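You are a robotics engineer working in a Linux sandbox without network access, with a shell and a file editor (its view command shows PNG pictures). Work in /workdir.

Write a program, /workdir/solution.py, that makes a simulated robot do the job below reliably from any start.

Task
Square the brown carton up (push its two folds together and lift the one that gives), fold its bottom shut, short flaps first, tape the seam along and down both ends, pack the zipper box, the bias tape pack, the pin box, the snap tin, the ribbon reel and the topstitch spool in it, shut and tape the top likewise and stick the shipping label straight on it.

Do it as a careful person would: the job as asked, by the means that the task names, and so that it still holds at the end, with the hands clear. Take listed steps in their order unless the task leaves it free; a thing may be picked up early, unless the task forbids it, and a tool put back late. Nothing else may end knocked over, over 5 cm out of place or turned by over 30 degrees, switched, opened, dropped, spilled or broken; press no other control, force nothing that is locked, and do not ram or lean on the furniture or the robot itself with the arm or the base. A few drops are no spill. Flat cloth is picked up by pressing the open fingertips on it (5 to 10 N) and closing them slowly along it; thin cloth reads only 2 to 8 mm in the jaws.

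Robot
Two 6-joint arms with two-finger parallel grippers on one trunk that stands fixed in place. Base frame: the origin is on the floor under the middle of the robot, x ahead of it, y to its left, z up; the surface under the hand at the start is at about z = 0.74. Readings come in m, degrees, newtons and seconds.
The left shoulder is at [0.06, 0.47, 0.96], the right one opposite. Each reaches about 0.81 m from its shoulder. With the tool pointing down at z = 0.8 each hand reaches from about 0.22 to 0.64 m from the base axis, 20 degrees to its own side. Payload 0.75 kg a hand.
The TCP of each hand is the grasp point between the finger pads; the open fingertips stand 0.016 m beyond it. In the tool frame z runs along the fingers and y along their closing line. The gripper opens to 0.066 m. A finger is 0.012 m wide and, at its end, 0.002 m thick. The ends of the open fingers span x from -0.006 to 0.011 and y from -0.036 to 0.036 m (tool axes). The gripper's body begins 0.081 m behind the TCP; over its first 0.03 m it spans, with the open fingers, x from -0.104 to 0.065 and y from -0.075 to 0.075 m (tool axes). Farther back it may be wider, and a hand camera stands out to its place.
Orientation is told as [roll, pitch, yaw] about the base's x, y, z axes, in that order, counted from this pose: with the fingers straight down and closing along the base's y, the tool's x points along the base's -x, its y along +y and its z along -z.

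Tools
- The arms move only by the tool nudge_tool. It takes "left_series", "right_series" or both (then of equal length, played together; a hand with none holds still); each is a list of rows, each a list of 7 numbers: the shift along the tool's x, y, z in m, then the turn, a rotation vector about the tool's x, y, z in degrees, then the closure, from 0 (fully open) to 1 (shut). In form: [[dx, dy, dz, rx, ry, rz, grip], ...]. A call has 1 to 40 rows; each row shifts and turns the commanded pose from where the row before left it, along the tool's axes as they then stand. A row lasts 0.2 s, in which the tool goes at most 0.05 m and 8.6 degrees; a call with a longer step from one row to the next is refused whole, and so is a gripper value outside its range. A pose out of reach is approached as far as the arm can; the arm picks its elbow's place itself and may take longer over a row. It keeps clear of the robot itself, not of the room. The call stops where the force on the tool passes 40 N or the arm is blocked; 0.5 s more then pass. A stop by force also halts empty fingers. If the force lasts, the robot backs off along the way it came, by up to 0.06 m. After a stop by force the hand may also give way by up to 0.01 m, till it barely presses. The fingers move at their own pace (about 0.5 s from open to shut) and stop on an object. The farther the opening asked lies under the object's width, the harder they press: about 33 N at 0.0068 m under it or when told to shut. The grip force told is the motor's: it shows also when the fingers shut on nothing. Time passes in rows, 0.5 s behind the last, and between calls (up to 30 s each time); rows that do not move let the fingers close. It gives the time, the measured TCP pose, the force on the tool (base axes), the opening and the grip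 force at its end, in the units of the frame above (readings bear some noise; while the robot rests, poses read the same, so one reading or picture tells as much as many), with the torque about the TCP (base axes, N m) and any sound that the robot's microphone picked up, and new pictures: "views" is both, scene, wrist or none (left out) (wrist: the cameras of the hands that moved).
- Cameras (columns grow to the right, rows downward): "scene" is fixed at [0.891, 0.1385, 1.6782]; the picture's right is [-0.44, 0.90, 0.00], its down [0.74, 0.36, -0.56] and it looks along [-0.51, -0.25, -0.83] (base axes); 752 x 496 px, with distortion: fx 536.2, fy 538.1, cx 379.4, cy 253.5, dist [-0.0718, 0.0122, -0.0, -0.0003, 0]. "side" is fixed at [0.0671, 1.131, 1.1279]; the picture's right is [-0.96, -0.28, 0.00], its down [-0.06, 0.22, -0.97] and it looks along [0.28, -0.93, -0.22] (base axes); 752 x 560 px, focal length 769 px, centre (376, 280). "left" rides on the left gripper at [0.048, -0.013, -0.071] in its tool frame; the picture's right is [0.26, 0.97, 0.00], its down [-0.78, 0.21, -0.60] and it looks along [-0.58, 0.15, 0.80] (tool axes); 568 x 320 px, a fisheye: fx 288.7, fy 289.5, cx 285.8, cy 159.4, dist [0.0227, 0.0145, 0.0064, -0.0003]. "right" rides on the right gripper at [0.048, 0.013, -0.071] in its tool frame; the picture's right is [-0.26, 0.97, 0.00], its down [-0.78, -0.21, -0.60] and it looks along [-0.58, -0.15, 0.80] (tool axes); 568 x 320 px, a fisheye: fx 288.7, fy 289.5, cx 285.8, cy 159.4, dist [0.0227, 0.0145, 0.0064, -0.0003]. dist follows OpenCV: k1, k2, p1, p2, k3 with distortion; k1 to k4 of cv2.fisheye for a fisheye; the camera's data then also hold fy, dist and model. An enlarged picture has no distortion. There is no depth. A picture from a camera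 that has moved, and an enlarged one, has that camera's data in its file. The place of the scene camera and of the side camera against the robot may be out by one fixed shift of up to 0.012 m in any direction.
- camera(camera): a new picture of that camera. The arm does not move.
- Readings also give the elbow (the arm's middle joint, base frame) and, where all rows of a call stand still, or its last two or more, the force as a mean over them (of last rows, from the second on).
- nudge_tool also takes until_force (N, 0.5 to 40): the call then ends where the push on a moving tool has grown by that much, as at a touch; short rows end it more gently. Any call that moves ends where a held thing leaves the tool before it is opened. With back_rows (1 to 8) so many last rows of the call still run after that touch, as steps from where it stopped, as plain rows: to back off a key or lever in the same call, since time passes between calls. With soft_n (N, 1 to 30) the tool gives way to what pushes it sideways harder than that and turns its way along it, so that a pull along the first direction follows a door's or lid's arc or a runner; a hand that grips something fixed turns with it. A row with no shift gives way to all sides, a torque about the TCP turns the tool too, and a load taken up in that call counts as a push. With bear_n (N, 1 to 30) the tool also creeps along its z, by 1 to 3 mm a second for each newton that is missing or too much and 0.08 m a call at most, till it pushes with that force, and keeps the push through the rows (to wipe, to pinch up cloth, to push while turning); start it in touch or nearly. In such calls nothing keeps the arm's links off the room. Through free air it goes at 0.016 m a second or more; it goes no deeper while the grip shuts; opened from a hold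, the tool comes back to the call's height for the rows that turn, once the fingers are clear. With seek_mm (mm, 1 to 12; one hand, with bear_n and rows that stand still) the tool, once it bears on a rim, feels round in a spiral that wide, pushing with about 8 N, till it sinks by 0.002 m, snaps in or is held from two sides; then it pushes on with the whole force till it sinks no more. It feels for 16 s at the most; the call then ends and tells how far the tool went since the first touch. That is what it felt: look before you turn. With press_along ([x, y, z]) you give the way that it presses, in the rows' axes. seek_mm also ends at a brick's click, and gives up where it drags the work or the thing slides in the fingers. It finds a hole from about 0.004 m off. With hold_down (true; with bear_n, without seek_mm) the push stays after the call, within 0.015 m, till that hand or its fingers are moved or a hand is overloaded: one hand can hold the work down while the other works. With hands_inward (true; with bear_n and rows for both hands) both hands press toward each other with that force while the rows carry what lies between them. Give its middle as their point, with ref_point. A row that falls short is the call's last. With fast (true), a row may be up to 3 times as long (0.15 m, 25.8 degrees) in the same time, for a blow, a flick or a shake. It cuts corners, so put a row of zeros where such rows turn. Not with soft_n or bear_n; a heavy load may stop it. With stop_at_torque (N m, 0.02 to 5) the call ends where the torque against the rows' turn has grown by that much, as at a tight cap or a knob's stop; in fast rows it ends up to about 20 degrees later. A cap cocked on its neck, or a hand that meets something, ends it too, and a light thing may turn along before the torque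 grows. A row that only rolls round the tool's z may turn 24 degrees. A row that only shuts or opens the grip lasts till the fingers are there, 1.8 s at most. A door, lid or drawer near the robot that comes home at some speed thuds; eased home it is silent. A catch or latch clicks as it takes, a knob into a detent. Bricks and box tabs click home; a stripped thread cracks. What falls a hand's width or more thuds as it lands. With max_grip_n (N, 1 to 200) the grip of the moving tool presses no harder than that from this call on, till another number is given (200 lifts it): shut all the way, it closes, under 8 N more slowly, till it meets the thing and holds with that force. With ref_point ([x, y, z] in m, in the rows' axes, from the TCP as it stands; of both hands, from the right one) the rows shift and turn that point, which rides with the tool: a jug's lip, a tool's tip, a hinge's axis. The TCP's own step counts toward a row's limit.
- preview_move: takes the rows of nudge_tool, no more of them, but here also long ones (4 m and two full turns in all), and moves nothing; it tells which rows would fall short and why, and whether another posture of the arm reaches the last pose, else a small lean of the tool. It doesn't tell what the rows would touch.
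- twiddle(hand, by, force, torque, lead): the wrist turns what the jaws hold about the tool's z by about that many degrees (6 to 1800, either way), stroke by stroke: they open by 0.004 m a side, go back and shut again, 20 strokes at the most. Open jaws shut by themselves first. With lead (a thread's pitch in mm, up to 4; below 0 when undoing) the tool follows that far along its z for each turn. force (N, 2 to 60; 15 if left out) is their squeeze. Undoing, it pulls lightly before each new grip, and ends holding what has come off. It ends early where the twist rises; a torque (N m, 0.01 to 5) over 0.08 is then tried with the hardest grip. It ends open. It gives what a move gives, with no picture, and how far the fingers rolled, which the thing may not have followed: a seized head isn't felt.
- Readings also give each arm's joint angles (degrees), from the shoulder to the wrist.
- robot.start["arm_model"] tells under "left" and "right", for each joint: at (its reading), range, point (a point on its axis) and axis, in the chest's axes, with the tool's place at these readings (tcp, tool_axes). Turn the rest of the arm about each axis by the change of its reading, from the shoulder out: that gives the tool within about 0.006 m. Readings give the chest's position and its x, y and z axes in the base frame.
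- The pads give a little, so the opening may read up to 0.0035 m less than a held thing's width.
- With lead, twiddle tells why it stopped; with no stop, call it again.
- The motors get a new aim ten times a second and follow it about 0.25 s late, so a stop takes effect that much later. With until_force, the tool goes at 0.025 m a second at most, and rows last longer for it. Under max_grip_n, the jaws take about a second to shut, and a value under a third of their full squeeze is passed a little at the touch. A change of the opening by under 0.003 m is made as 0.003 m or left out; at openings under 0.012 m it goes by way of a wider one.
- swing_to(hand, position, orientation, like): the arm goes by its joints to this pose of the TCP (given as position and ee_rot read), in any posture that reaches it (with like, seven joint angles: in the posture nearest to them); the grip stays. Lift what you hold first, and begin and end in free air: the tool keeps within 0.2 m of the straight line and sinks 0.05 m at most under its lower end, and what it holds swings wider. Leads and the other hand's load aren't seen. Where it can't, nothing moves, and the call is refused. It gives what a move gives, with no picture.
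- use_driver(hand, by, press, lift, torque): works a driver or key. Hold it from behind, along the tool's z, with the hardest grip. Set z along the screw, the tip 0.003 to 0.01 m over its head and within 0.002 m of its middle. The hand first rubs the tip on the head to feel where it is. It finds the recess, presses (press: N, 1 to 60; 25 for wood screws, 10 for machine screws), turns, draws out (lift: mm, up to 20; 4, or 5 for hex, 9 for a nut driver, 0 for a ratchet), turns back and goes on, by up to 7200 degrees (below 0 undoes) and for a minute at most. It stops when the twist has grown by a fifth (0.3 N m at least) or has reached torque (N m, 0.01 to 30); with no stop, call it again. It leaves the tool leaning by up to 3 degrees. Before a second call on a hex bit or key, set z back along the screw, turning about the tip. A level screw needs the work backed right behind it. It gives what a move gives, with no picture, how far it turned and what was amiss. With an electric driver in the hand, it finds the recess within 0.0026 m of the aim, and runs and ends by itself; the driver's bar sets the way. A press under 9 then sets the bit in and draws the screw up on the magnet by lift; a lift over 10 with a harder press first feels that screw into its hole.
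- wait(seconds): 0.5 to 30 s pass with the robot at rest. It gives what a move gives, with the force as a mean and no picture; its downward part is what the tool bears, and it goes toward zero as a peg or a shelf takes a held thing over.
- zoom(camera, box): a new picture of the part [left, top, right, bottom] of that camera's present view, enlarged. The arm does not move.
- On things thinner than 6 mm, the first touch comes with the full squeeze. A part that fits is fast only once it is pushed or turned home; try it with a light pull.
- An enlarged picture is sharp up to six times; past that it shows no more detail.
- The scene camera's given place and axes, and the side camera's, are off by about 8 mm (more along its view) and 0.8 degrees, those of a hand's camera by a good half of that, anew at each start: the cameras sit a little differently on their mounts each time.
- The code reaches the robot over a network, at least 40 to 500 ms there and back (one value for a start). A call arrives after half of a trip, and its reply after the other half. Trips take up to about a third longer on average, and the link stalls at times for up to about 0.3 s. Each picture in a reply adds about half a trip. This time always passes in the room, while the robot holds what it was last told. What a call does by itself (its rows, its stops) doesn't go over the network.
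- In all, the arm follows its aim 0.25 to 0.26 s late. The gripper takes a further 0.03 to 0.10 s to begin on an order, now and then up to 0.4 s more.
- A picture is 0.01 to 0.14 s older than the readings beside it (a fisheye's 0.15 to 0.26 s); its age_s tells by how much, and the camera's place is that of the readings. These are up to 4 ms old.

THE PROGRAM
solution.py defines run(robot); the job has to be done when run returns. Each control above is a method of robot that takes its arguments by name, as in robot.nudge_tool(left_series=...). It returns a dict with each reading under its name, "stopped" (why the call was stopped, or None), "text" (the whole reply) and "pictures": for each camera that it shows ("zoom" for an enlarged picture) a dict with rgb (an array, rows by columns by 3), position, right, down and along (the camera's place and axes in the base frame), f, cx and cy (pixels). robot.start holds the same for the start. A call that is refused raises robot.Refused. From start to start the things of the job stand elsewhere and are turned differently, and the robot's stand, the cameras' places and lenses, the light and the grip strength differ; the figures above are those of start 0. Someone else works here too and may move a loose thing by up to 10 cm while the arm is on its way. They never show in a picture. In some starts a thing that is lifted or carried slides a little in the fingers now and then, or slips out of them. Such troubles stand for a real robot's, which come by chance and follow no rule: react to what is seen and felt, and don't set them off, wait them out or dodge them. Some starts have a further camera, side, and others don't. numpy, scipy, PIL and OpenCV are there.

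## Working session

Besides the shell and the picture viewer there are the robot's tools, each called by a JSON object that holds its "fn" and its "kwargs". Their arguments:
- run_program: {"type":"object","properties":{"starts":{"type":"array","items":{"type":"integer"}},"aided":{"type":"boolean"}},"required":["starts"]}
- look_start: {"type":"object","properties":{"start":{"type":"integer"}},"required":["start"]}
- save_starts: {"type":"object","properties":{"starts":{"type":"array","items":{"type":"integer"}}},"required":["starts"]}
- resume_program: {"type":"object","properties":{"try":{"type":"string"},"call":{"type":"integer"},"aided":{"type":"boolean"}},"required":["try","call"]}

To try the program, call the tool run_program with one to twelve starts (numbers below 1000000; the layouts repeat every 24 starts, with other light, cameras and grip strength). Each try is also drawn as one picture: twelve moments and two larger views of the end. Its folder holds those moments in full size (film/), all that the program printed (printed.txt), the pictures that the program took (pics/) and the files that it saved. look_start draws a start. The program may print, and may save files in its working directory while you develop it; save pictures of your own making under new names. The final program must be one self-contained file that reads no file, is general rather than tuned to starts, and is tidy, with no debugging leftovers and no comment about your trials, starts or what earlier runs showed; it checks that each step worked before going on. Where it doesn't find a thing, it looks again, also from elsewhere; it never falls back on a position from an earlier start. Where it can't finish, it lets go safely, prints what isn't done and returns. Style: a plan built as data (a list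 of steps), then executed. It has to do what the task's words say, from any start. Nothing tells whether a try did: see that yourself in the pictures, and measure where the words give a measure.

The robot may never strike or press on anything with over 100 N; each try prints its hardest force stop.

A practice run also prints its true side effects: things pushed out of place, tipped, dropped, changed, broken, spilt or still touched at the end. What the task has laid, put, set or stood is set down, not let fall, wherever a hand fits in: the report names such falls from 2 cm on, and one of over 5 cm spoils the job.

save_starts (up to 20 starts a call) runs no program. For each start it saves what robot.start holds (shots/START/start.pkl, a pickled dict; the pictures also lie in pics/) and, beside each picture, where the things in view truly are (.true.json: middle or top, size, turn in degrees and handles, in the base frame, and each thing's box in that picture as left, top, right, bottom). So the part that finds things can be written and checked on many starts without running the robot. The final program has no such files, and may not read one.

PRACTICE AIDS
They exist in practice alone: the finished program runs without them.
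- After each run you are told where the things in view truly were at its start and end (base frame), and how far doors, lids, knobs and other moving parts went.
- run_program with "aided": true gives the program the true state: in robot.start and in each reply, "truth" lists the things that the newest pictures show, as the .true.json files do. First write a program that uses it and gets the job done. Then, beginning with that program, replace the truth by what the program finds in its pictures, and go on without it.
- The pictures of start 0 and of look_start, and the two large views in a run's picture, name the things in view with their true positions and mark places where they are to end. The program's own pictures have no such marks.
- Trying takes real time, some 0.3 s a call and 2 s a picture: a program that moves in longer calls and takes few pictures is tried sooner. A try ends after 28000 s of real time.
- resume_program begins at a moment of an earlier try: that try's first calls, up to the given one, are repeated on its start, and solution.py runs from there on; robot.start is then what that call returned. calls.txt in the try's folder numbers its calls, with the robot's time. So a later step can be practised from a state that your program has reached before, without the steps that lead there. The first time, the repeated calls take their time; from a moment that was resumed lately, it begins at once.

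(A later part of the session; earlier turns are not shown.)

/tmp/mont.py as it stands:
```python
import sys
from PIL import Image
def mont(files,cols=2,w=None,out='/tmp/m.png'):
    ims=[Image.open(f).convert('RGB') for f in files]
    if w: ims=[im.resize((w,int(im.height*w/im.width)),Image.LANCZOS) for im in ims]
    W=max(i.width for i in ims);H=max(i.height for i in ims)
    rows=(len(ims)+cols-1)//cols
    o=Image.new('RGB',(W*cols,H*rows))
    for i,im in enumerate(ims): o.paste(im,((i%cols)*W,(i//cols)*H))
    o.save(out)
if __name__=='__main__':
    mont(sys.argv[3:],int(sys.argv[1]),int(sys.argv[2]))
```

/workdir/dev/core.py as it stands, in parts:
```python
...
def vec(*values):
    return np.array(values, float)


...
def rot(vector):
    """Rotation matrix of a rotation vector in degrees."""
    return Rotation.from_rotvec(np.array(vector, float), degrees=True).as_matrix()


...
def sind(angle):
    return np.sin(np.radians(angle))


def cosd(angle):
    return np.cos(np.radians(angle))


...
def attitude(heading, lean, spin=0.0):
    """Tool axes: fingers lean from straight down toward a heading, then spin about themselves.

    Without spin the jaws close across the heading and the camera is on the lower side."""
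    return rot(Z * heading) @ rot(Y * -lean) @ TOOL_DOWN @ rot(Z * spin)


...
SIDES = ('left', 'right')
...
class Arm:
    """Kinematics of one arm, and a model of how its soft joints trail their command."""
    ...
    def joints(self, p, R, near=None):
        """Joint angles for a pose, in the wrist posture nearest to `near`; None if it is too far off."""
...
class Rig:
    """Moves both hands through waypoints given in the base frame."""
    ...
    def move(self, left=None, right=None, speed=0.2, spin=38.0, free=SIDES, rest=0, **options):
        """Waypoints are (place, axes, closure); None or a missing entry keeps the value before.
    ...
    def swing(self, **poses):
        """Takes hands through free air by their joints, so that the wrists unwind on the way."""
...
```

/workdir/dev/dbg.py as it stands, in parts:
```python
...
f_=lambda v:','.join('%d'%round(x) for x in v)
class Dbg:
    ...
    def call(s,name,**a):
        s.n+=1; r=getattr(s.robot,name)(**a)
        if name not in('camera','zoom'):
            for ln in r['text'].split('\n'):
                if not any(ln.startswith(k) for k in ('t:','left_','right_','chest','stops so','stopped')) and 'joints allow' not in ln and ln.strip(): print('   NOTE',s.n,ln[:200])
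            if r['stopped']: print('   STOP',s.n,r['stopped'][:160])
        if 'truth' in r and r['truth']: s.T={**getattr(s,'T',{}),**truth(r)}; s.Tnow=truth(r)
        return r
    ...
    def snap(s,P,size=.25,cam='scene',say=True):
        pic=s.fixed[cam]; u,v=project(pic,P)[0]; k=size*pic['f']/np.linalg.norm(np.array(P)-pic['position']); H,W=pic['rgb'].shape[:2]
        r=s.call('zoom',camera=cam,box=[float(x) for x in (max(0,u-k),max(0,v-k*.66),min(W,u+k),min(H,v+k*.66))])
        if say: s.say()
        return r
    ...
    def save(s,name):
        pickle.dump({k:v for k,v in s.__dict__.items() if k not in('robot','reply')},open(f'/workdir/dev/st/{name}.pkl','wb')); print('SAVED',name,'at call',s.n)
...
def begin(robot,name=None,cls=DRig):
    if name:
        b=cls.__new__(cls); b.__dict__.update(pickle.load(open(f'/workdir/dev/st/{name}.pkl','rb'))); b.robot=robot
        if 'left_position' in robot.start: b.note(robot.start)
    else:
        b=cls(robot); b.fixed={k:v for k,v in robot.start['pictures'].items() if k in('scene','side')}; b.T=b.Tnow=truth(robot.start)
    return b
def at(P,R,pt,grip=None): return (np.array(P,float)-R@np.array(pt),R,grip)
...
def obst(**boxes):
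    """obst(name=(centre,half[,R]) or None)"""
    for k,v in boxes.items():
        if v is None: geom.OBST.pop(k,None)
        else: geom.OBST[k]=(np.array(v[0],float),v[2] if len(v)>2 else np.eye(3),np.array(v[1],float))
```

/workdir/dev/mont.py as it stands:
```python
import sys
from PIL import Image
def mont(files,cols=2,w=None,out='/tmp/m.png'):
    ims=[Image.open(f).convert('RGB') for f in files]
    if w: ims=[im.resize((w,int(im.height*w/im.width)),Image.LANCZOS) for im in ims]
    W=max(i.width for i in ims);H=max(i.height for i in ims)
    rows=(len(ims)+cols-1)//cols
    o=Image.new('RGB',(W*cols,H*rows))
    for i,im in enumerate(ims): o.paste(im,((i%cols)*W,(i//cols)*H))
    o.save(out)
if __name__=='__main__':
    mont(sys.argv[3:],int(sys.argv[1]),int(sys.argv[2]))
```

{"fn": "resume_program", "kwargs": {"try": "033_start23", "call": 45, "aided": true}}

```text
start 23: the program crashed; ended at 148 s after 28 calls; force stops 0; side effects: parcel left bottom is still touched; parcel right bottom is still touched; picture: runs/034_start23/film.png
truly, at the start (base frame, m): brown carton middle [0.477, -0.055, 0.742], turned -90.0 degrees; zipper box middle [0.337, 0.163, 0.754], turned -59.0 degrees; brown carton inside top [0.432, -0.055, 0.828], turned -90.0 degrees; bias tape pack middle [0.474, 0.132, 0.751], turned 70.0 degrees; pin box middle [0.558, 0.334, 0.752], turned 9.0 degrees; snap tin middle [0.445, 0.342, 0.755], turned 91.0 degrees; ribbon reel middle [0.467, 0.267, 0.754], turned 104.0 degrees; topstitch spool middle [0.377, 0.316, 0.768], turned 40.0 degrees; shipping label middle [0.672, 0.21, 0.815], turned -90.0 degrees; brown carton left bottom flap middle [0.387, -0.02, 0.749], turned to 0.0 degrees (shut 90.0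, open 0.0); brown carton front bottom flap middle [0.383, -0.055, 0.742], turned to 0.0 degrees (shut 90.0, open 0.0); brown carton back bottom flap middle [0.383, -0.225, 0.752], turned to 0.0 degrees (shut 90.0, open 0.0); brown carton left wall middle [0.477, -0.02, 0.749], turned to 2.0 degrees (shut 90.0, open 0.0); brown carton right bottom flap middle [0.387, -0.26, 0.745], turned to -0.0 degrees (shut 90.0, open 0.0); brown carton back wall middle [0.477, -0.225, 0.752], turned to 178.0 degrees (shut 90.0, open 0.0); brown carton right wall middle [0.477, -0.26, 0.745], turned to 2.0 degrees (shut 90.0, open 0.0)
truly, at the end (base frame, m): brown carton middle [0.403, -0.07, 0.855], turned -94.0 degrees; zipper box middle [0.337, 0.163, 0.754], turned -59.0 degrees; brown carton inside top [0.443, -0.064, 0.944], turned -94.0 degrees; bias tape pack middle [0.472, 0.162, 0.751], turned 80.0 degrees; pin box middle [0.558, 0.334, 0.752], turned 9.0 degrees; snap tin middle [0.445, 0.342, 0.755], turned 91.0 degrees; ribbon reel middle [0.467, 0.267, 0.754], turned 104.0 degrees; topstitch spool middle [0.377, 0.316, 0.768], turned 40.0 degrees; shipping label middle [0.672, 0.21, 0.815], turned -90.0 degrees; brown carton right bottom flap middle [0.407, -0.18, 0.991], turned to -6.0 degrees (shut 90.0, open 0.0); brown carton left bottom flap middle [0.424, 0.062, 0.967], turned to 6.1 degrees (shut 90.0, open 0.0); brown carton right wall middle [0.463, -0.187, 0.921], turned to 92.2 degrees (shut 90.0, open 0.0); brown carton left wall middle [0.48, 0.055, 0.897], turned to 92.2 degrees (shut 90.0, open 0.0); brown carton back bottom flap middle [0.48, -0.05, 1.035], turned to 1.5 degrees (shut 90.0, open 0.0); brown carton front bottom flap middle [0.346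, -0.058, 0.928], turned to 1.2 degrees (shut 90.0, open 0.0); brown carton back wall middle [0.539, -0.062, 0.963], turned to 87.8 degrees (shut 90.0, open 0.0)
truly, parts that move: brown carton left bottom flap turns from 90 (shut) to 0 (open) degrees: 0 at the start, -0.9 to 10.3 on the way, 6.1 at the end; brown carton front bottom flap turns from 90 (shut) to 0 (open) degrees: 0 at the start, 0 to 2.4 on the way, 1.2 at the end; brown carton back bottom flap turns from 90 (shut) to 0 (open) degrees: 0 at the start, 0 to 1.6 on the way, 1.5 at the end; brown carton left wall turns from 90 (shut) to 0 (open) degrees: 2 at the start, 2 to 127.8 on the way, 92.2 at the end; brown carton right bottom flap turns from 90 (shut) to 0 (open) degrees: -0 at the start, -9.4 to 0.2 on the way, -6 at the end; brown carton back wall turns from 90 (shut) to 0 (open) degrees: 178 at the start, 86.6 to 178 on the way, 87.8 at the end; brown carton right wall turns from 90 (shut) to 0 (open) degrees: 2 at the start, 2 to 127.8 on the way, 92.2 at the end; brown carton right top flap turns from 90 (shut) to 0 (open) degrees: -0 at the start, -0 to -0 on the way, -0 at the end
46,845 e=0,-1,-5 r=0,1,-1 F=3,-1,-4 w=66
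   [53] T carton(525,-39,795 yaw -97.0 tilt 27)  fb=1 lb=0 lt=1 lw=126 rb=0 rt=0 rw=126
[54]0.114 l p=516,86,818 e=3,3,-2 r=0,0,1 F=-2,3,2 w=66
[54] r p=515,-145,819 e=2,0,-1 r=0,0,-1 F=-2,-4,3 w=66
   [55] T carton(531,-37,795 yaw -100.0 tilt 26)  fb=1 ft=0 lb=0 lw=127 rb=0 rt=0 rw=127
[56]0.15 l p=514,120,819 e=1,1,-1 r=0,0,0 F=3,-3,-4 w=66
[56] r p=512,-182,815 e=-1,-1,-5 r=0,0,-1 F=3,1,-3 w=66
   [57] T carton(526,-38,742 yaw -97.0 tilt 0)  lb=0 lt=1 lw=88 rb=0 rt=0 rw=88
   [62] T carton(534,-26,742 yaw -99.0 tilt 0)  bb=1 fb=1 lb=0 lw=78 rb=0 rw=78
[64]pinched l p=429,85,830 e=2,1,-1 r=1,0,0 F=2,-3,0 w=3
[64] r p=428,-162,830 e=1,-2,-1 r=0,0,0 F=2,4,1 w=3
   [65] T carton(537,-43,744 yaw -99.0 tilt 2)  bb=1 fb=2 lb=10 lw=90 rb=-9 rw=90
SAVED pinched at call 65
[66]50 l p=425,83,859 e=-1,-1,-1 r=0,0,0 F=-3,1,-2 w=3
[66] r p=427,-162,857 e=1,-2,-2 r=0,0,-1 F=1,-1,-3 w=3
   [67] T carton(525,-47,762 yaw -98.0 tilt 3)  bb=1 fb=1 lb=9 lw=91 rb=-8 rw=91
[68]35 l p=421,80,910 e=-2,-4,3 r=0,0,-1 F=-1,-2,-1 w=3
[68] r p=424,-160,905 e=1,0,-2 r=0,0,0 F=2,2,-4 w=3
   [69] T carton(491,-49,787 yaw -97.0 tilt 18)  bb=1 fb=1 lb=7 lw=92 rb=-7 rw=92
[70]15 l p=418,80,959 e=0,-4,4 r=-1,0,-1 F=-3,2,0 w=3
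[70] r p=418,-158,953 e=0,2,-2 r=0,0,0 F=-4,-2,-2 w=3
   [71] T carton(448,-51,820 yaw -96.0 tilt 36)  bb=1 fb=1 lb=6 lw=93 rb=-6 rw=93
[72]0 l p=410,60,995 e=-4,-4,1 r=-1,0,-1 F=-6,4,-1 w=3
[72] r p=412,-177,992 e=-2,3,-2 r=0,0,0 F=-3,-2,-3 w=3
   [73] T carton(403,-70,855 yaw -94.0 tilt 51)  bb=1 fb=1 lb=6 lw=92 rb=-6 rw=92
Traceback (most recent call last):
  File "solution.py", line 27, in run
    b.move(**pinch(P+d,l,1),speed=.08,spin=20,rest=2,free=()); rep(str(l)); b.snap(c+Z*.05,.3)
    ~~~~~~^^^^^^^^^^^^^^^^^^^^^^^^^^^^^^^^^^^^^^^^^^^^^^^^^^^
  File "/workdir/dev/core.py", line 177, in move
    self.add_rows(rows, {side: self.arms[side].command(*between(starts[side], ends[side], step / count))
                               ~~~~~~~~~~~~~~~~~~~~~~~^^^^^^^^^^^^^^^^^^^^^^^^^^^^^^^^^^^^^^^^^^^^^^^^^^
  File "/workdir/dev/core.py", line 126, in command
    raise Setback(f'the {self.side} arm does not reach {np.round(p, 3)}, joints {q}')
core.Setback: the left arm does not reach [0.414 0.064 1.04 ], joints None
```

```bash
cd /workdir && head -14 runs/034_start23/printed.txt; ls runs/034_start23/pics/*zoom.png | tail -13; python3 dev/mont.py 3 500 $(ls runs/034_start23/pics/*zoom.png | tail -12)
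```

```text
[46]0.135 l p=517,108,818 e=4,4,-2 r=0,0,1 F=-3,6,2 w=66
[46] r p=516,-170,818 e=3,-4,-2 r=0,0,-1 F=-3,-5,3 w=66
[47]0.114 l p=529,108,810 e=16,25,-10 r=2,0,3 F=-2,18,0 w=66
[47] r p=527,-168,815 e=14,-23,-5 r=-1,0,-3 F=-3,-18,2 w=66
   [48] T carton(517,-33,742 yaw -91.0 tilt 0)  lb=0 lt=1 lw=93 rb=0 rt=0 rw=93
[50]0.114 l p=514,87,832 e=1,4,-3 r=0,1,1 F=2,0,-3 w=66
[50] r p=513,-147,831 e=0,-2,-4 r=0,1,-1 F=3,-1,-3 w=66
   [51] T carton(527,-38,794 yaw -98.0 tilt 26)  fb=1 lb=0 lt=1 lw=126 rb=0 rt=0 rw=126
[52]0.114 l p=515,86,846 e=2,3,-4 r=0,1,1 F=3,0,-3 w=66
[52] r p=513,-146,845 e=0,-1,-5 r=0,1,-1 F=3,-1,-4 w=66
   [53] T carton(525,-39,795 yaw -97.0 tilt 27)  fb=1 lb=0 lt=1 lw=126 rb=0 rt=0 rw=126
[54]0.114 l p=516,86,818 e=3,3,-2 r=0,0,1 F=-2,3,2 w=66
[54] r p=515,-145,819 e=2,0,-1 r=0,0,-1 F=-2,-4,3 w=66
   [55] T carton(531,-37,795 yaw -100.0 tilt 26)  fb=1 ft=0 lb=0 lw=127 rb=0 rt=0 rw=127
runs/034_start23/pics/061_zoom.png
runs/034_start23/pics/065_zoom.png
runs/034_start23/pics/066_zoom.png
runs/034_start23/pics/068_zoom.png
runs/034_start23/pics/071_zoom.png
runs/034_start23/pics/073_zoom.png
runs/034_start23/pics/075_zoom.png
runs/034_start23/pics/082_zoom.png
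runs/034_start23/pics/085_zoom.png
runs/034_start23/pics/088_zoom.png
runs/034_start23/pics/090_zoom.png
runs/034_start23/pics/092_zoom.png
runs/034_start23/pics/095_zoom.png
```

View /tmp/m.png

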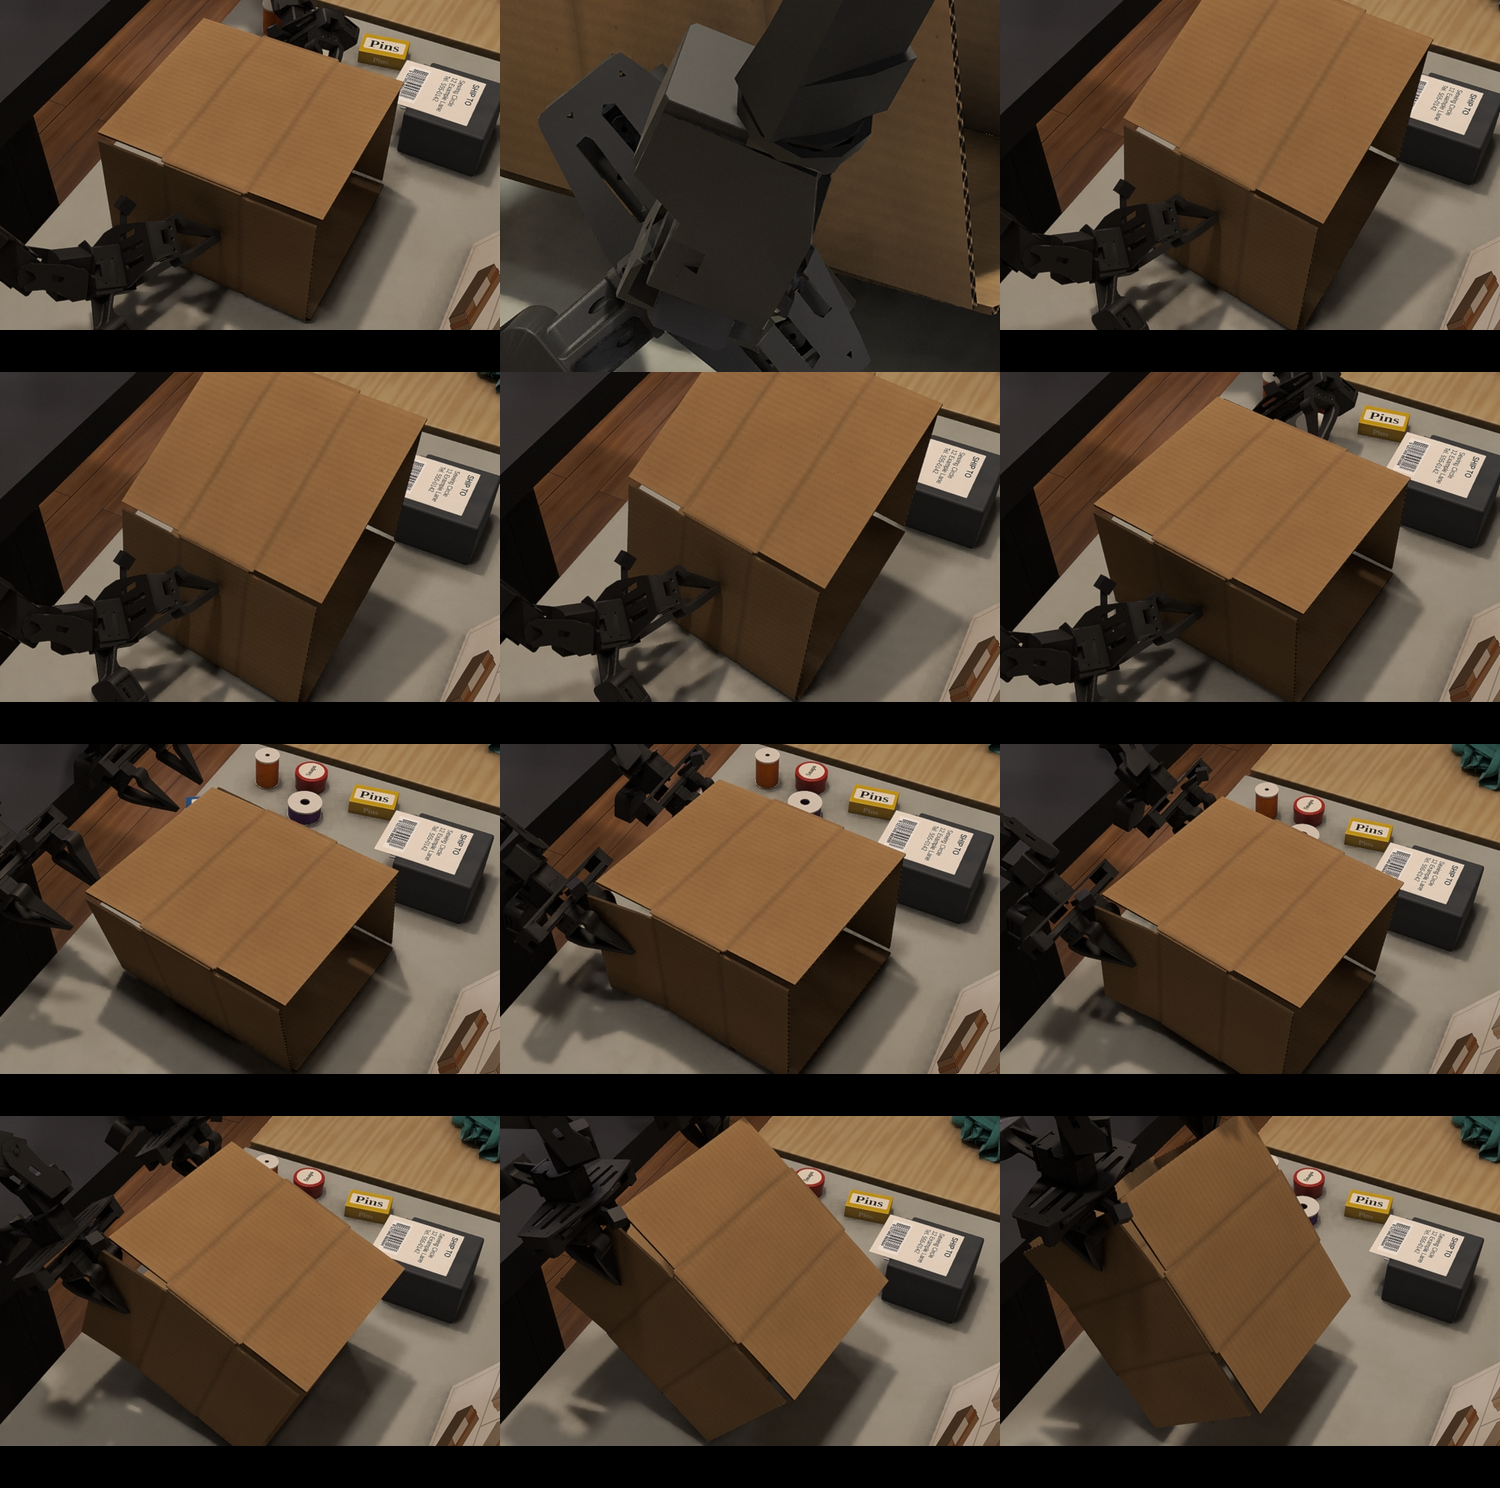

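```bash
cd /workdir && python3 - <<'EOF'
from PIL import Image
import numpy as np
ims=[]
for f in ('061','066'):
    im=Image.open(f'runs/034_start23/pics/{f}_zoom.png'); W,H=im.size; print(W,H)
    c=im.crop((int(.15*W),int(.5*H),int(.55*W),int(.95*H))).resize((750,560),Image.BICUBIC)
    a=(np.array(c)/255.)**.55*255; ims.append(a.astype(np.uint8))
Image.fromarray(np.hstack(ims)).save('/tmp/m.png')
EOF
```

```text
752 497
752 560
```

View /tmp/m.png

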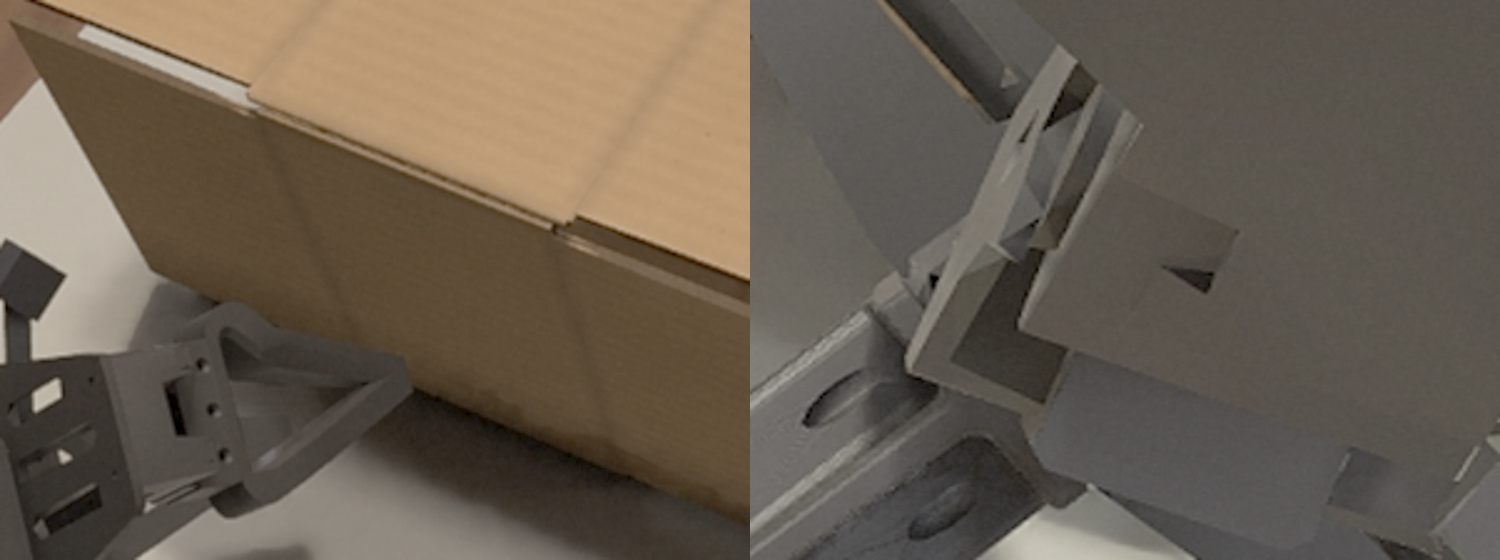

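```bash
cd /workdir && python3 - <<'EOF'
from PIL import Image
import numpy as np
ims=[]
for f in ('065','068'):
    im=Image.open(f'runs/034_start23/pics/{f}_zoom.png'); W,H=im.size; print(W,H)
    c=im.crop((int(.15*W),int(.48*H),int(.55*W),int(.93*H))).resize((750,560),Image.BICUBIC)
    a=(np.array(c)/255.)**.55*255; ims.append(a.astype(np.uint8))
Image.fromarray(np.hstack(ims)).save('/tmp/m.png')
EOF
```

```text
752 497
752 497
```

View /tmp/m.png

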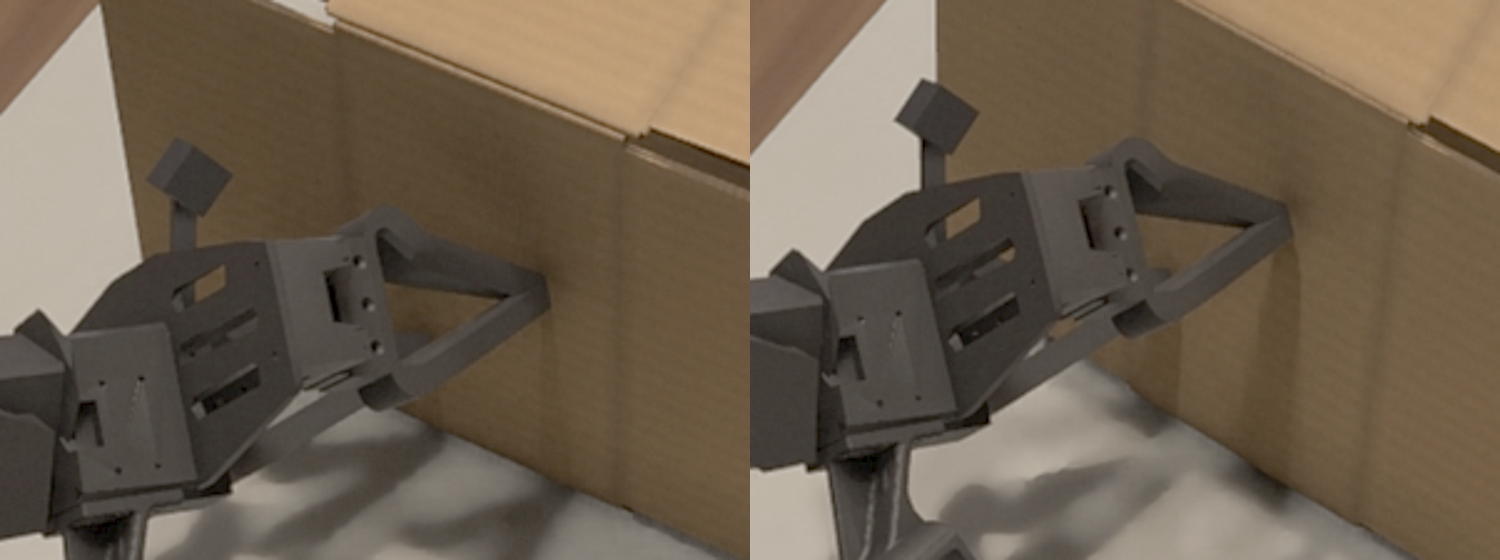

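```bash
cd /workdir
cat > /tmp/t1.py <<'EOF'
import sys; sys.path.insert(0,'/workdir/dev')
from dbg import *
def pinch(c,tilt,yaw,lean0=85,bend=15,spin=0,r=.05,up=.015):
    C=rot(Z*yaw)@rot(Y*tilt); out={}
    for h,s in (('left',1),('right',-1)):
        B=rot(Z*-s*bend); p=vec(-.05,s*.122,up)+B@vec(-r,0,0)
        out[h]=(c+C@p,C@B@attitude(0,lean0,spin))
    return out
for spin in (0,180):
 for bend in (0,20):
  print('spin',spin,'bend',bend)
  for c,t,y in ((vec(.52,-.05,.829),0,0),(vec(.48,-.12,.829),0,0),(vec(.46,-.1,.9),45,20),(vec(.44,-.1,.875),90,0),(vec(.44,-.1,.875),90,45),(vec(.44,-.1,.875),90,70),(vec(.44,-.05,.875),90,90)):
    P=pinch(c,t,y,spin=spin,bend=bend); print('  ',c,t,y,[None if (q:=Arm(h).joints(*P[h])) is None else f_(q) for h in SIDES])
EOF
python3 /tmp/t1.py
```

```text
spin 0 bend 0
   [ 0.52  -0.05   0.829] 0 0 ['68,49,98,-106,74,148', '62,41,120,-116,77,163']
   [ 0.48  -0.12   0.829] 0 0 ['76,55,82,-97,77,138', '62,38,137,-117,83,175']
   [ 0.46 -0.1   0.9 ] 45 20 ['71,44,46,-40,90,91', '36,-1,116,-22,28,32']
   [ 0.44  -0.1    0.875] 90 0 [None, '31,25,70,3,88,31']
   [ 0.44  -0.1    0.875] 90 45 ['56,49,29,5,101,102', None]
   [ 0.44  -0.1    0.875] 90 70 [None, None]
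   [ 0.44  -0.05   0.875] 90 90 ['62,45,36,2,94,152', None]
spin 0 bend 20
   [ 0.52  -0.05   0.829] 0 0 ['61,43,115,-136,69,165', '50,38,133,-149,78,176']
   [ 0.48  -0.12   0.829] 0 0 ['70,47,104,-124,67,156', '46,38,149,-154,91,-177']
   [ 0.46 -0.1   0.9 ] 45 20 ['70,24,82,-45,58,100', '21,0,117,42,30,-39']
   [ 0.44  -0.1    0.875] 90 0 ['41,44,42,18,85,40', '22,18,85,21,75,16']
   [ 0.44  -0.1    0.875] 90 45 ['57,25,75,1,60,101', None]
   [ 0.44  -0.1    0.875] 90 70 ['67,32,63,-12,68,139', None]
   [ 0.44  -0.05   0.875] 90 90 ['70,34,59,-18,76,162', None]
spin 180 bend 0
   [ 0.52  -0.05   0.829] 0 0 ['68,49,98,-106,74,-32', '62,41,120,-116,77,-17']
   [ 0.48  -0.12   0.829] 0 0 ['76,55,82,-97,77,-42', '62,38,137,-117,83,-5']
   [ 0.46 -0.1   0.9 ] 45 20 ['71,44,46,-40,90,-89', '36,-1,116,-22,28,-148']
   [ 0.44  -0.1    0.875] 90 0 [None, '31,25,70,3,88,-149']
   [ 0.44  -0.1    0.875] 90 45 ['56,49,29,5,101,-78', None]
   [ 0.44  -0.1    0.875] 90 70 [None, None]
   [ 0.44  -0.05   0.875] 90 90 ['62,45,36,2,94,-28', None]
spin 180 bend 20
   [ 0.52  -0.05   0.829] 0 0 ['61,43,115,-136,69,-15', '50,38,133,-149,78,-4']
   [ 0.48  -0.12   0.829] 0 0 ['70,47,104,-124,67,-24', '46,38,149,-154,91,3']
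   [ 0.46 -0.1   0.9 ] 45 20 ['70,24,82,-45,58,-80', '21,0,117,42,30,141']
   [ 0.44  -0.1    0.875] 90 0 ['41,44,42,18,85,-140', '22,18,85,21,75,-164']
   [ 0.44  -0.1    0.875] 90 45 ['57,25,75,1,60,-79', None]
   [ 0.44  -0.1    0.875] 90 70 ['67,32,63,-12,68,-41', None]
   [ 0.44  -0.05   0.875] 90 90 ['70,34,59,-18,76,-18', None]
```

```bash
cd /workdir && cat > solution.py <<'EOF'
import sys
sys.path.insert(0,'/workdir/dev')
from dbg import *
tip=vec(0,0,.016)
def pinch(c,tilt,g,yaw=0,lean0=85,bend=(0,0),r=.055,up=.01):
    C=rot(Z*yaw)@rot(Y*tilt); out={}
    for (h,s),be in zip((('left',1),('right',-1)),bend):
        B=rot(Z*-s*be); p=vec(-.05,s*.122,up)+B@vec(-r,0,0)
        out[h]=(c+C@p,C@B@attitude(0,lean0,0),g)
    return out
def paths(P): return {h:[p[h] for p in P] for h in SIDES}
def run(robot):
    b=begin(robot,'pre'); L,Rr=b.left,b.right
    c=vec(.509,-.023-.022,.829)
    def rep(t): b.rep('left',t,None,tip); b.rep('right','',None,tip)
    obst(tube=(c,(.135,.135,.087)))
    b.move(left=[(L.p+vec(-.06,.1,.12),)],right=[(Rr.p+vec(-.06,-.08,.12),)])
    P=pinch(c+vec(-.04,0,.06),25,0,r=.12)
    b.swing(**{h:(p[0]+Y*(.1 if h=='left' else -.1),p[1],0) for h,p in P.items()})
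    b.move(**paths([P,pinch(c,0,0,r=.115)])); b.snap(c,.3); obst(tube=None)
    b.move(**pinch(c,0,0),speed=.08); b.move(**pinch(c,0,1),rest=4,free=()); rep('pinched'); b.snap(c,.3)
    c2=vec(.44,-.08,.74+.135)
    P=[pinch(c+(c2-c)*[t/90,t/90,0]+Z*(.135*sind(t)+.089*cosd(t)-.089+.015),t,1,bend=(t/90*15,0)) for t in range(0,91,10)]
    b.move(**paths(P),speed=.1,spin=25,free=()); rep('air'); b.snap(c2,.3)
    b.move(**pinch(c2-Z*.003,90,1,bend=(15,0)),speed=.04,free=(),rest=2); rep('down'); b.snap(c2,.3)
    b.move(**pinch(c2,90,.3,bend=(15,0)),rest=3); b.move(**pinch(c2,90,.3,bend=(25,10),r=.115),speed=.1); b.snap(c2,.3)
    b.save('up')
EOF
python3 dev/dry.py 23 v
```

```text
   near [20] l.body/robot=-9@6/7 l.fore/robot=-9@6/7 r.body/robot=-9@6/7 r.fore/robot=-9@6/7
   near [21] l.body/robot=-7@0/4 l.fore/robot=-9@0/4 r.body/robot=-7@0/4 r.fore/robot=-9@0/4
[52]pinched l p=420,77,838 e=0,0,0 r=0,0,0 F=0,0,0 w=20
[52] r p=420,-166,838 e=0,1,0 r=0,0,0 F=1,1,1 w=20
[54]air l p=449,52,978 e=0,0,0 r=0,0,0 F=0,0,0 w=20
[54] r p=449,-202,979 e=0,0,0 r=0,0,0 F=1,1,1 w=20
[56]down l p=449,52,960 e=0,0,0 r=0,0,0 F=0,0,0 w=20
[56] r p=449,-202,961 e=0,0,0 r=0,0,0 F=1,1,1 w=20
dry ok, t=29
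```

```bash
cd /workdir && sed -i 's/pinch(c,0,0,r=.115)/pinch(c,0,0,r=.112,lean0=70,up=.02)/; s/lean0=85/lean0=82/' solution.py && python3 dev/dry.py 23
```

```text
dry ok, t=28
```

{"fn": "resume_program", "kwargs": {"try": "033_start23", "call": 45, "aided": true}}

```text
start 23: the program ran to its end; ended at 139 s after 15 calls; force stops 0; side effects: none; picture: runs/035_start23/film.png
truly, at the start (base frame, m): brown carton middle [0.477, -0.055, 0.742], turned -90.0 degrees; zipper box middle [0.337, 0.163, 0.754], turned -59.0 degrees; brown carton inside top [0.432, -0.055, 0.828], turned -90.0 degrees; bias tape pack middle [0.474, 0.132, 0.751], turned 70.0 degrees; pin box middle [0.558, 0.334, 0.752], turned 9.0 degrees; snap tin middle [0.445, 0.342, 0.755], turned 91.0 degrees; ribbon reel middle [0.467, 0.267, 0.754], turned 104.0 degrees; topstitch spool middle [0.377, 0.316, 0.768], turned 40.0 degrees; shipping label middle [0.672, 0.21, 0.815], turned -90.0 degrees; brown carton left bottom flap middle [0.387, -0.02, 0.749], turned to 0.0 degrees (shut 90.0, open 0.0); brown carton front bottom flap middle [0.383, -0.055, 0.742], turned to 0.0 degrees (shut 90.0, open 0.0); brown carton back bottom flap middle [0.383, -0.225, 0.752], turned to 0.0 degrees (shut 90.0, open 0.0); brown carton left wall middle [0.477, -0.02, 0.749], turned to 2.0 degrees (shut 90.0, open 0.0); brown carton right bottom flap middle [0.387, -0.26, 0.745], turned to -0.0 degrees (shut 90.0, open 0.0); brown carton back wall middle [0.477, -0.225, 0.752], turned to 178.0 degrees (shut 90.0, open 0.0); brown carton right wall middle [0.477, -0.26, 0.745], turned to 2.0 degrees (shut 90.0, open 0.0)
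truly, at the end (base frame, m): brown carton middle [0.348, -0.077, 0.876], turned -88.0 degrees; zipper box middle [0.337, 0.163, 0.754], turned -59.0 degrees; brown carton inside top [0.435, -0.074, 0.921], turned -88.0 degrees; bias tape pack middle [0.472, 0.162, 0.751], turned 80.0 degrees; pin box middle [0.558, 0.334, 0.752], turned 9.0 degrees; snap tin middle [0.445, 0.342, 0.755], turned 91.0 degrees; ribbon reel middle [0.467, 0.267, 0.754], turned 104.0 degrees; topstitch spool middle [0.377, 0.316, 0.768], turned 40.0 degrees; shipping label middle [0.672, 0.21, 0.815], turned -90.0 degrees; brown carton left bottom flap middle [0.43, 0.046, 0.966], turned to -0.8 degrees (shut 90.0, open 0.0); brown carton right bottom flap middle [0.44, -0.199, 0.966], turned to -1.0 degrees (shut 90.0, open 0.0); brown carton left wall middle [0.43, 0.045, 0.876], turned to 87.7 degrees (shut 90.0, open 0.0); brown carton right wall middle [0.441, -0.199, 0.876], turned to 87.7 degrees (shut 90.0, open 0.0); brown carton back bottom flap middle [0.522, -0.076, 0.97], turned to 0.0 degrees (shut 90.0, open 0.0); brown carton front bottom flap middle [0.349, -0.077, 0.97], turned to 1.3 degrees (shut 90.0, open 0.0); brown carton back wall middle [0.522, -0.076, 0.876], turned to 92.3 degrees (shut 90.0, open 0.0)
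truly, parts that move: brown carton left bottom flap turns from 90 (shut) to 0 (open) degrees: 0 at the start, -12.7 to 3.1 on the way, -0.8 at the end; brown carton front bottom flap turns from 90 (shut) to 0 (open) degrees: 0 at the start, 0 to 1.3 on the way, 1.3 at the end; brown carton back bottom flap turns from 90 (shut) to 0 (open) degrees: 0 at the start, 0 to 0 on the way, 0 at the end; brown carton left wall turns from 90 (shut) to 0 (open) degrees: 2 at the start, 2 to 92.2 on the way, 87.7 at the end; brown carton right bottom flap turns from 90 (shut) to 0 (open) degrees: -0 at the start, -1 to 0.7 on the way, -1 at the end; brown carton back wall turns from 90 (shut) to 0 (open) degrees: 178 at the start, 87.8 to 178 on the way, 92.3 at the end; brown carton right wall turns from 90 (shut) to 0 (open) degrees: 2 at the start, 2 to 92.2 on the way, 87.7 at the end; brown carton left top flap turns from 90 (shut) to 0 (open) degrees: 1.3 at the start, 1.3 to 1.3 on the way, 1.3 at the end
   [50] T carton(509,-23,742 yaw -90.0 tilt 0)  bb=0 fb=1 lb=0 lt=1 lw=77 rb=0 rw=77
[52]pinched l p=424,82,836 e=4,5,0 r=0,0,1 F=0,5,0 w=3
[52] r p=422,-174,835 e=3,-7,-2 r=0,0,-1 F=2,0,-1 w=3
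   [53] T carton(514,-45,743 yaw -90.0 tilt 1)  bb=0 fb=1 lb=3 lt=1 lw=92 rb=0 rw=92
[54]air l p=444,48,975 e=-3,-4,-3 r=0,0,-1 F=-4,0,-3 w=3
[54] r p=446,-198,980 e=-2,4,1 r=1,0,1 F=-5,-1,-1 w=3
   [55] T carton(345,-83,892 yaw -89.0 tilt 91)  bb=0 fb=1 lb=-11 lw=90 rb=0 rw=90
[56]down l p=445,48,963 e=-3,-4,3 r=-1,0,0 F=5,-9,3 w=3
[56] r p=446,-198,966 e=-1,4,4 r=1,0,0 F=2,5,17 w=3
   [57] T carton(347,-83,876 yaw -89.0 tilt 90)  bb=0 fb=1 lb=-12 lw=90 rb=0 rw=90
   [60] T carton(348,-77,876 yaw -88.0 tilt 90)  bb=0 fb=1 lb=0 lw=87 rb=-1 rw=87
SAVED up at call 60
```

```bash
cd /workdir && cp solution.py dev/x_tipup.py && cat > solution.py <<'EOF'
import sys
sys.path.insert(0,'/workdir/dev')
from dbg import *
tip=vec(0,0,.016)
def paths(P): return {h:[p[h] for p in P] for h in SIDES}
def run(robot):
    b=begin(robot,'up'); L,Rr=b.left,b.right
    c=vec(.435,-.077,.926)
    def rep(t): b.rep('left',t,None,tip); b.rep('right','',None,tip)
    def flap(a,r=.055,lean=None):
        if lean is None: lean=np.interp(a,(0,90,140),(55,35,15))
        return {h:at(c+vec(0,s*(.124-r*sind(a)+.004*cosd(a)),r*cosd(a)+.004*sind(a)),attitude(-90*s,lean,90*s*SP),tip,1) for h,s in (('left',1),('right',-1))}
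    SP=-1
    obst(tube=(c-Z*.05,(.089,.124,.135)))
    b.move(left=(L.p+vec(0,.08,.01),L.R@rot(X*0)),right=(Rr.p+vec(0,-.08,.01),))
    b.swing(**{h:(p[0]+Y*(.03 if h=='left' else -.03),p[1],1) for h,p in flap(-30).items()})
    obst(tube=(c-Z*.095,(.089,.124,.092)))
    def arc(A,**k):
        b.move(**paths([flap(a,**k) for a in A]),speed=.1,free=()); rep(str(A[-1])); b.snap(c,.25)
    arc([-30,0,20,40,60,75,90]); arc([70,50,30,10,-10]); arc([10,30,50,70,90,110,130]); arc([110,90,70,50,30,10,-10])
    b.save('short')
    arc([10,30,50,70,90,110,130,150]); arc([130,110,90,70,50,30,10,-10]); b.call('wait',seconds=10); b.snap(c,.25)
    b.save('short2')
EOF
python3 dev/dry.py 23 v
```

```text
[63]90 l p=435,-8,930 e=0,0,0 r=0,0,0 F=0,0,0 w=20
[63] r p=435,-146,930 e=0,0,0 r=0,0,0 F=1,1,1 w=20
[65]-10 l p=435,60,979 e=0,0,0 r=0,0,0 F=0,0,0 w=20
[65] r p=435,-214,979 e=0,0,0 r=0,0,0 F=1,1,1 w=20
   near [20, 19] l.tip/tube=-30@8/9 r.tip/tube=-30@8/9 l.finger/tube=-11@8/9 r.finger/tube=-11@8/9
[67]130 l p=435,2,894 e=0,0,0 r=0,0,0 F=0,0,0 w=20
[67] r p=435,-156,894 e=0,0,0 r=0,0,0 F=1,1,1 w=20
   near [20, 19] l.tip/tube=-22@0/9 l.finger/tube=-4@0/9 r.tip/tube=-22@0/9 r.finger/tube=-4@0/9
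[69]-10 l p=435,60,979 e=0,0,0 r=0,0,0 F=0,0,0 w=20
[69] r p=435,-214,979 e=0,0,0 r=0,0,0 F=1,1,1 w=20
   near [22, 19] l.tip/tube=-34@9/10 r.tip/tube=-34@9/10 l.finger/tube=-19@9/10 r.finger/tube=-19@9/10
[71]150 l p=435,16,880 e=0,0,0 r=0,0,0 F=0,0,0 w=20
[71] r p=435,-170,880 e=0,0,0 r=0,0,0 F=1,1,1 w=20
   near [22, 19] l.tip/tube=-38@0/11 l.finger/tube=-18@0/11 r.tip/tube=-39@0/11 r.finger/tube=-18@0/11
[73]-10 l p=435,60,979 e=0,0,0 r=0,0,0 F=0,0,0 w=20
[73] r p=435,-214,979 e=0,0,0 r=0,0,0 F=1,1,1 w=20
dry ok, t=29
```

```bash
cd /workdir && sed -i 's/np.interp(a,(0,90,140),(55,35,15))/np.interp(a,(0,90,130,150),(55,35,15,2))/' solution.py && python3 dev/dry.py 23 | grep -c hands; python3 dev/dry.py 23 | tail -1
```

```text
0
dry ok, t=30
```

{"fn": "resume_program", "kwargs": {"try": "035_start23", "call": 60, "aided": true}}

```text
start 23: the program ran to its end; ended at 173 s after 16 calls; force stops 0; side effects: none; picture: runs/036_start23/film.png
truly, at the start (base frame, m): brown carton middle [0.477, -0.055, 0.742], turned -90.0 degrees; zipper box middle [0.337, 0.163, 0.754], turned -59.0 degrees; brown carton inside top [0.432, -0.055, 0.828], turned -90.0 degrees; bias tape pack middle [0.474, 0.132, 0.751], turned 70.0 degrees; pin box middle [0.558, 0.334, 0.752], turned 9.0 degrees; snap tin middle [0.445, 0.342, 0.755], turned 91.0 degrees; ribbon reel middle [0.467, 0.267, 0.754], turned 104.0 degrees; topstitch spool middle [0.377, 0.316, 0.768], turned 40.0 degrees; shipping label middle [0.672, 0.21, 0.815], turned -90.0 degrees; brown carton left bottom flap middle [0.387, -0.02, 0.749], turned to 0.0 degrees (shut 90.0, open 0.0); brown carton front bottom flap middle [0.383, -0.055, 0.742], turned to 0.0 degrees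 (shut 90.0, open 0.0); brown carton back bottom flap middle [0.383, -0.225, 0.752], turned to 0.0 degrees (shut 90.0, open 0.0); brown carton left wall middle [0.477, -0.02, 0.749], turned to 2.0 degrees (shut 90.0, open 0.0); brown carton right bottom flap middle [0.387, -0.26, 0.745], turned to -0.0 degrees (shut 90.0, open 0.0); brown carton back wall middle [0.477, -0.225, 0.752], turned to 178.0 degrees (shut 90.0, open 0.0); brown carton right wall middle [0.477, -0.26, 0.745], turned to 2.0 degrees (shut 90.0, open 0.0)
truly, at the end (base frame, m): brown carton middle [0.345, -0.077, 0.876], turned -87.0 degrees; zipper box middle [0.337, 0.163, 0.754], turned -59.0 degrees; brown carton inside top [0.432, -0.072, 0.921], turned -87.0 degrees; bias tape pack middle [0.472, 0.162, 0.751], turned 80.0 degrees; pin box middle [0.558, 0.334, 0.752], turned 9.0 degrees; snap tin middle [0.445, 0.342, 0.755], turned 91.0 degrees; ribbon reel middle [0.467, 0.267, 0.754], turned 104.0 degrees; topstitch spool middle [0.377, 0.316, 0.768], turned 40.0 degrees; shipping label middle [0.672, 0.21, 0.815], turned -90.0 degrees; brown carton left bottom flap middle [0.426, 0.005, 0.936], turned to 72.5 degrees (shut 90.0, open 0.0); brown carton right bottom flap middle [0.438, -0.154, 0.926], turned to 86.5 degrees (shut 90.0, open 0.0); brown carton right wall middle [0.439, -0.197, 0.876], turned to 87.8 degrees (shut 90.0, open 0.0); brown carton left wall middle [0.425, 0.046, 0.876], turned to 87.8 degrees (shut 90.0, open 0.0); brown carton back bottom flap middle [0.518, -0.074, 0.97], turned to 1.3 degrees (shut 90.0, open 0.0); brown carton front bottom flap middle [0.345, -0.077, 0.97], turned to -0.4 degrees (shut 90.0, open 0.0); brown carton right top flap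 middle [0.439, -0.197, 0.787], turned to -0.0 degrees (shut 90.0, open 0.0)
truly, parts that move: brown carton left bottom flap turns from 90 (shut) to 0 (open) degrees: 0 at the start, -12.7 to 136.4 on the way, 72.5 at the end; brown carton front bottom flap turns from 90 (shut) to 0 (open) degrees: 0 at the start, -0.4 to 1.3 on the way, -0.4 at the end; brown carton back bottom flap turns from 90 (shut) to 0 (open) degrees: 0 at the start, -0.4 to 1.3 on the way, 1.3 at the end; brown carton left wall turns from 90 (shut) to 0 (open) degrees: 2 at the start, 2 to 92.2 on the way, 87.8 at the end; brown carton right bottom flap turns from 90 (shut) to 0 (open) degrees: -0 at the start, -1 to 141.4 on the way, 86.5 at the end; brown carton back wall turns from 90 (shut) to 0 (open) degrees: 178 at the start, 87.8 to 178 on the way, 92.2 at the end; brown carton right wall turns from 90 (shut) to 0 (open) degrees: 2 at the start, 2 to 92.2 on the way, 87.8 at the end; brown carton left top flap turns from 90 (shut) to 0 (open) degrees: 1.3 at the start, 1.2 to 1.3 on the way, 1.2 at the end
[63]90 l p=440,-7,937 e=5,1,7 r=-1,-1,1 F=-2,5,3 w=0
[63] r p=438,-147,938 e=3,-1,8 r=1,-1,-1 F=-5,-6,6 w=0
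   [64] T carton(347,-77,876 yaw -87.0 tilt 90)  bb=0 fb=0 lb=79 lw=87 rb=82 rw=87
[65]-10 l p=436,60,980 e=1,0,0 r=0,0,0 F=3,-3,0 w=0
[65] r p=436,-213,980 e=1,1,0 r=0,0,0 F=5,1,-1 w=0
   [66] T carton(344,-77,876 yaw -87.0 tilt 90)  bb=0 fb=0 lb=40 lw=87 rb=41 rt=0 rw=87
[67]130 l p=435,-2,902 e=0,-4,8 r=-1,-1,1 F=-4,3,4 w=0
[67] r p=439,-152,905 e=4,5,12 r=1,-1,-1 F=-4,-2,6 w=0
   [68] T carton(348,-76,876 yaw -87.0 tilt 90)  bb=0 fb=0 lb=119 lw=87 rb=120 rw=87
[69]-10 l p=435,59,979 e=0,-1,-1 r=0,0,0 F=4,-3,-1 w=0
[69] r p=436,-213,980 e=1,1,0 r=0,0,0 F=4,1,-1 w=0
   [70] T carton(346,-77,876 yaw -87.0 tilt 90)  bb=0 fb=0 lb=62 lw=87 rb=63 rt=0 rw=87
SAVED short at call 70
[71]150 l p=437,12,892 e=2,-4,12 r=-1,-1,0 F=-4,3,8 w=0
[71] r p=441,-165,895 e=6,5,15 r=1,-2,-2 F=-2,-2,9 w=0
   [72] T carton(348,-77,876 yaw -86.0 tilt 90)  lb=136 lt=1 lw=87 rb=141 rt=0 rw=87
[73]-10 l p=434,60,979 e=-1,0,0 r=0,0,0 F=4,-3,0 w=0
[73] r p=436,-215,980 e=1,0,1 r=0,0,0 F=4,1,-1 w=0
   [74] T carton(345,-77,876 yaw -87.0 tilt 90)  bb=1 fb=0 lb=72 lw=87 rb=86 rt=0 rw=87
   [76] T carton(345,-77,876 yaw -87.0 tilt 90)  bb=1 fb=0 lb=72 lw=87 rb=86 rt=0 rw=87
SAVED short2 at call 76
```

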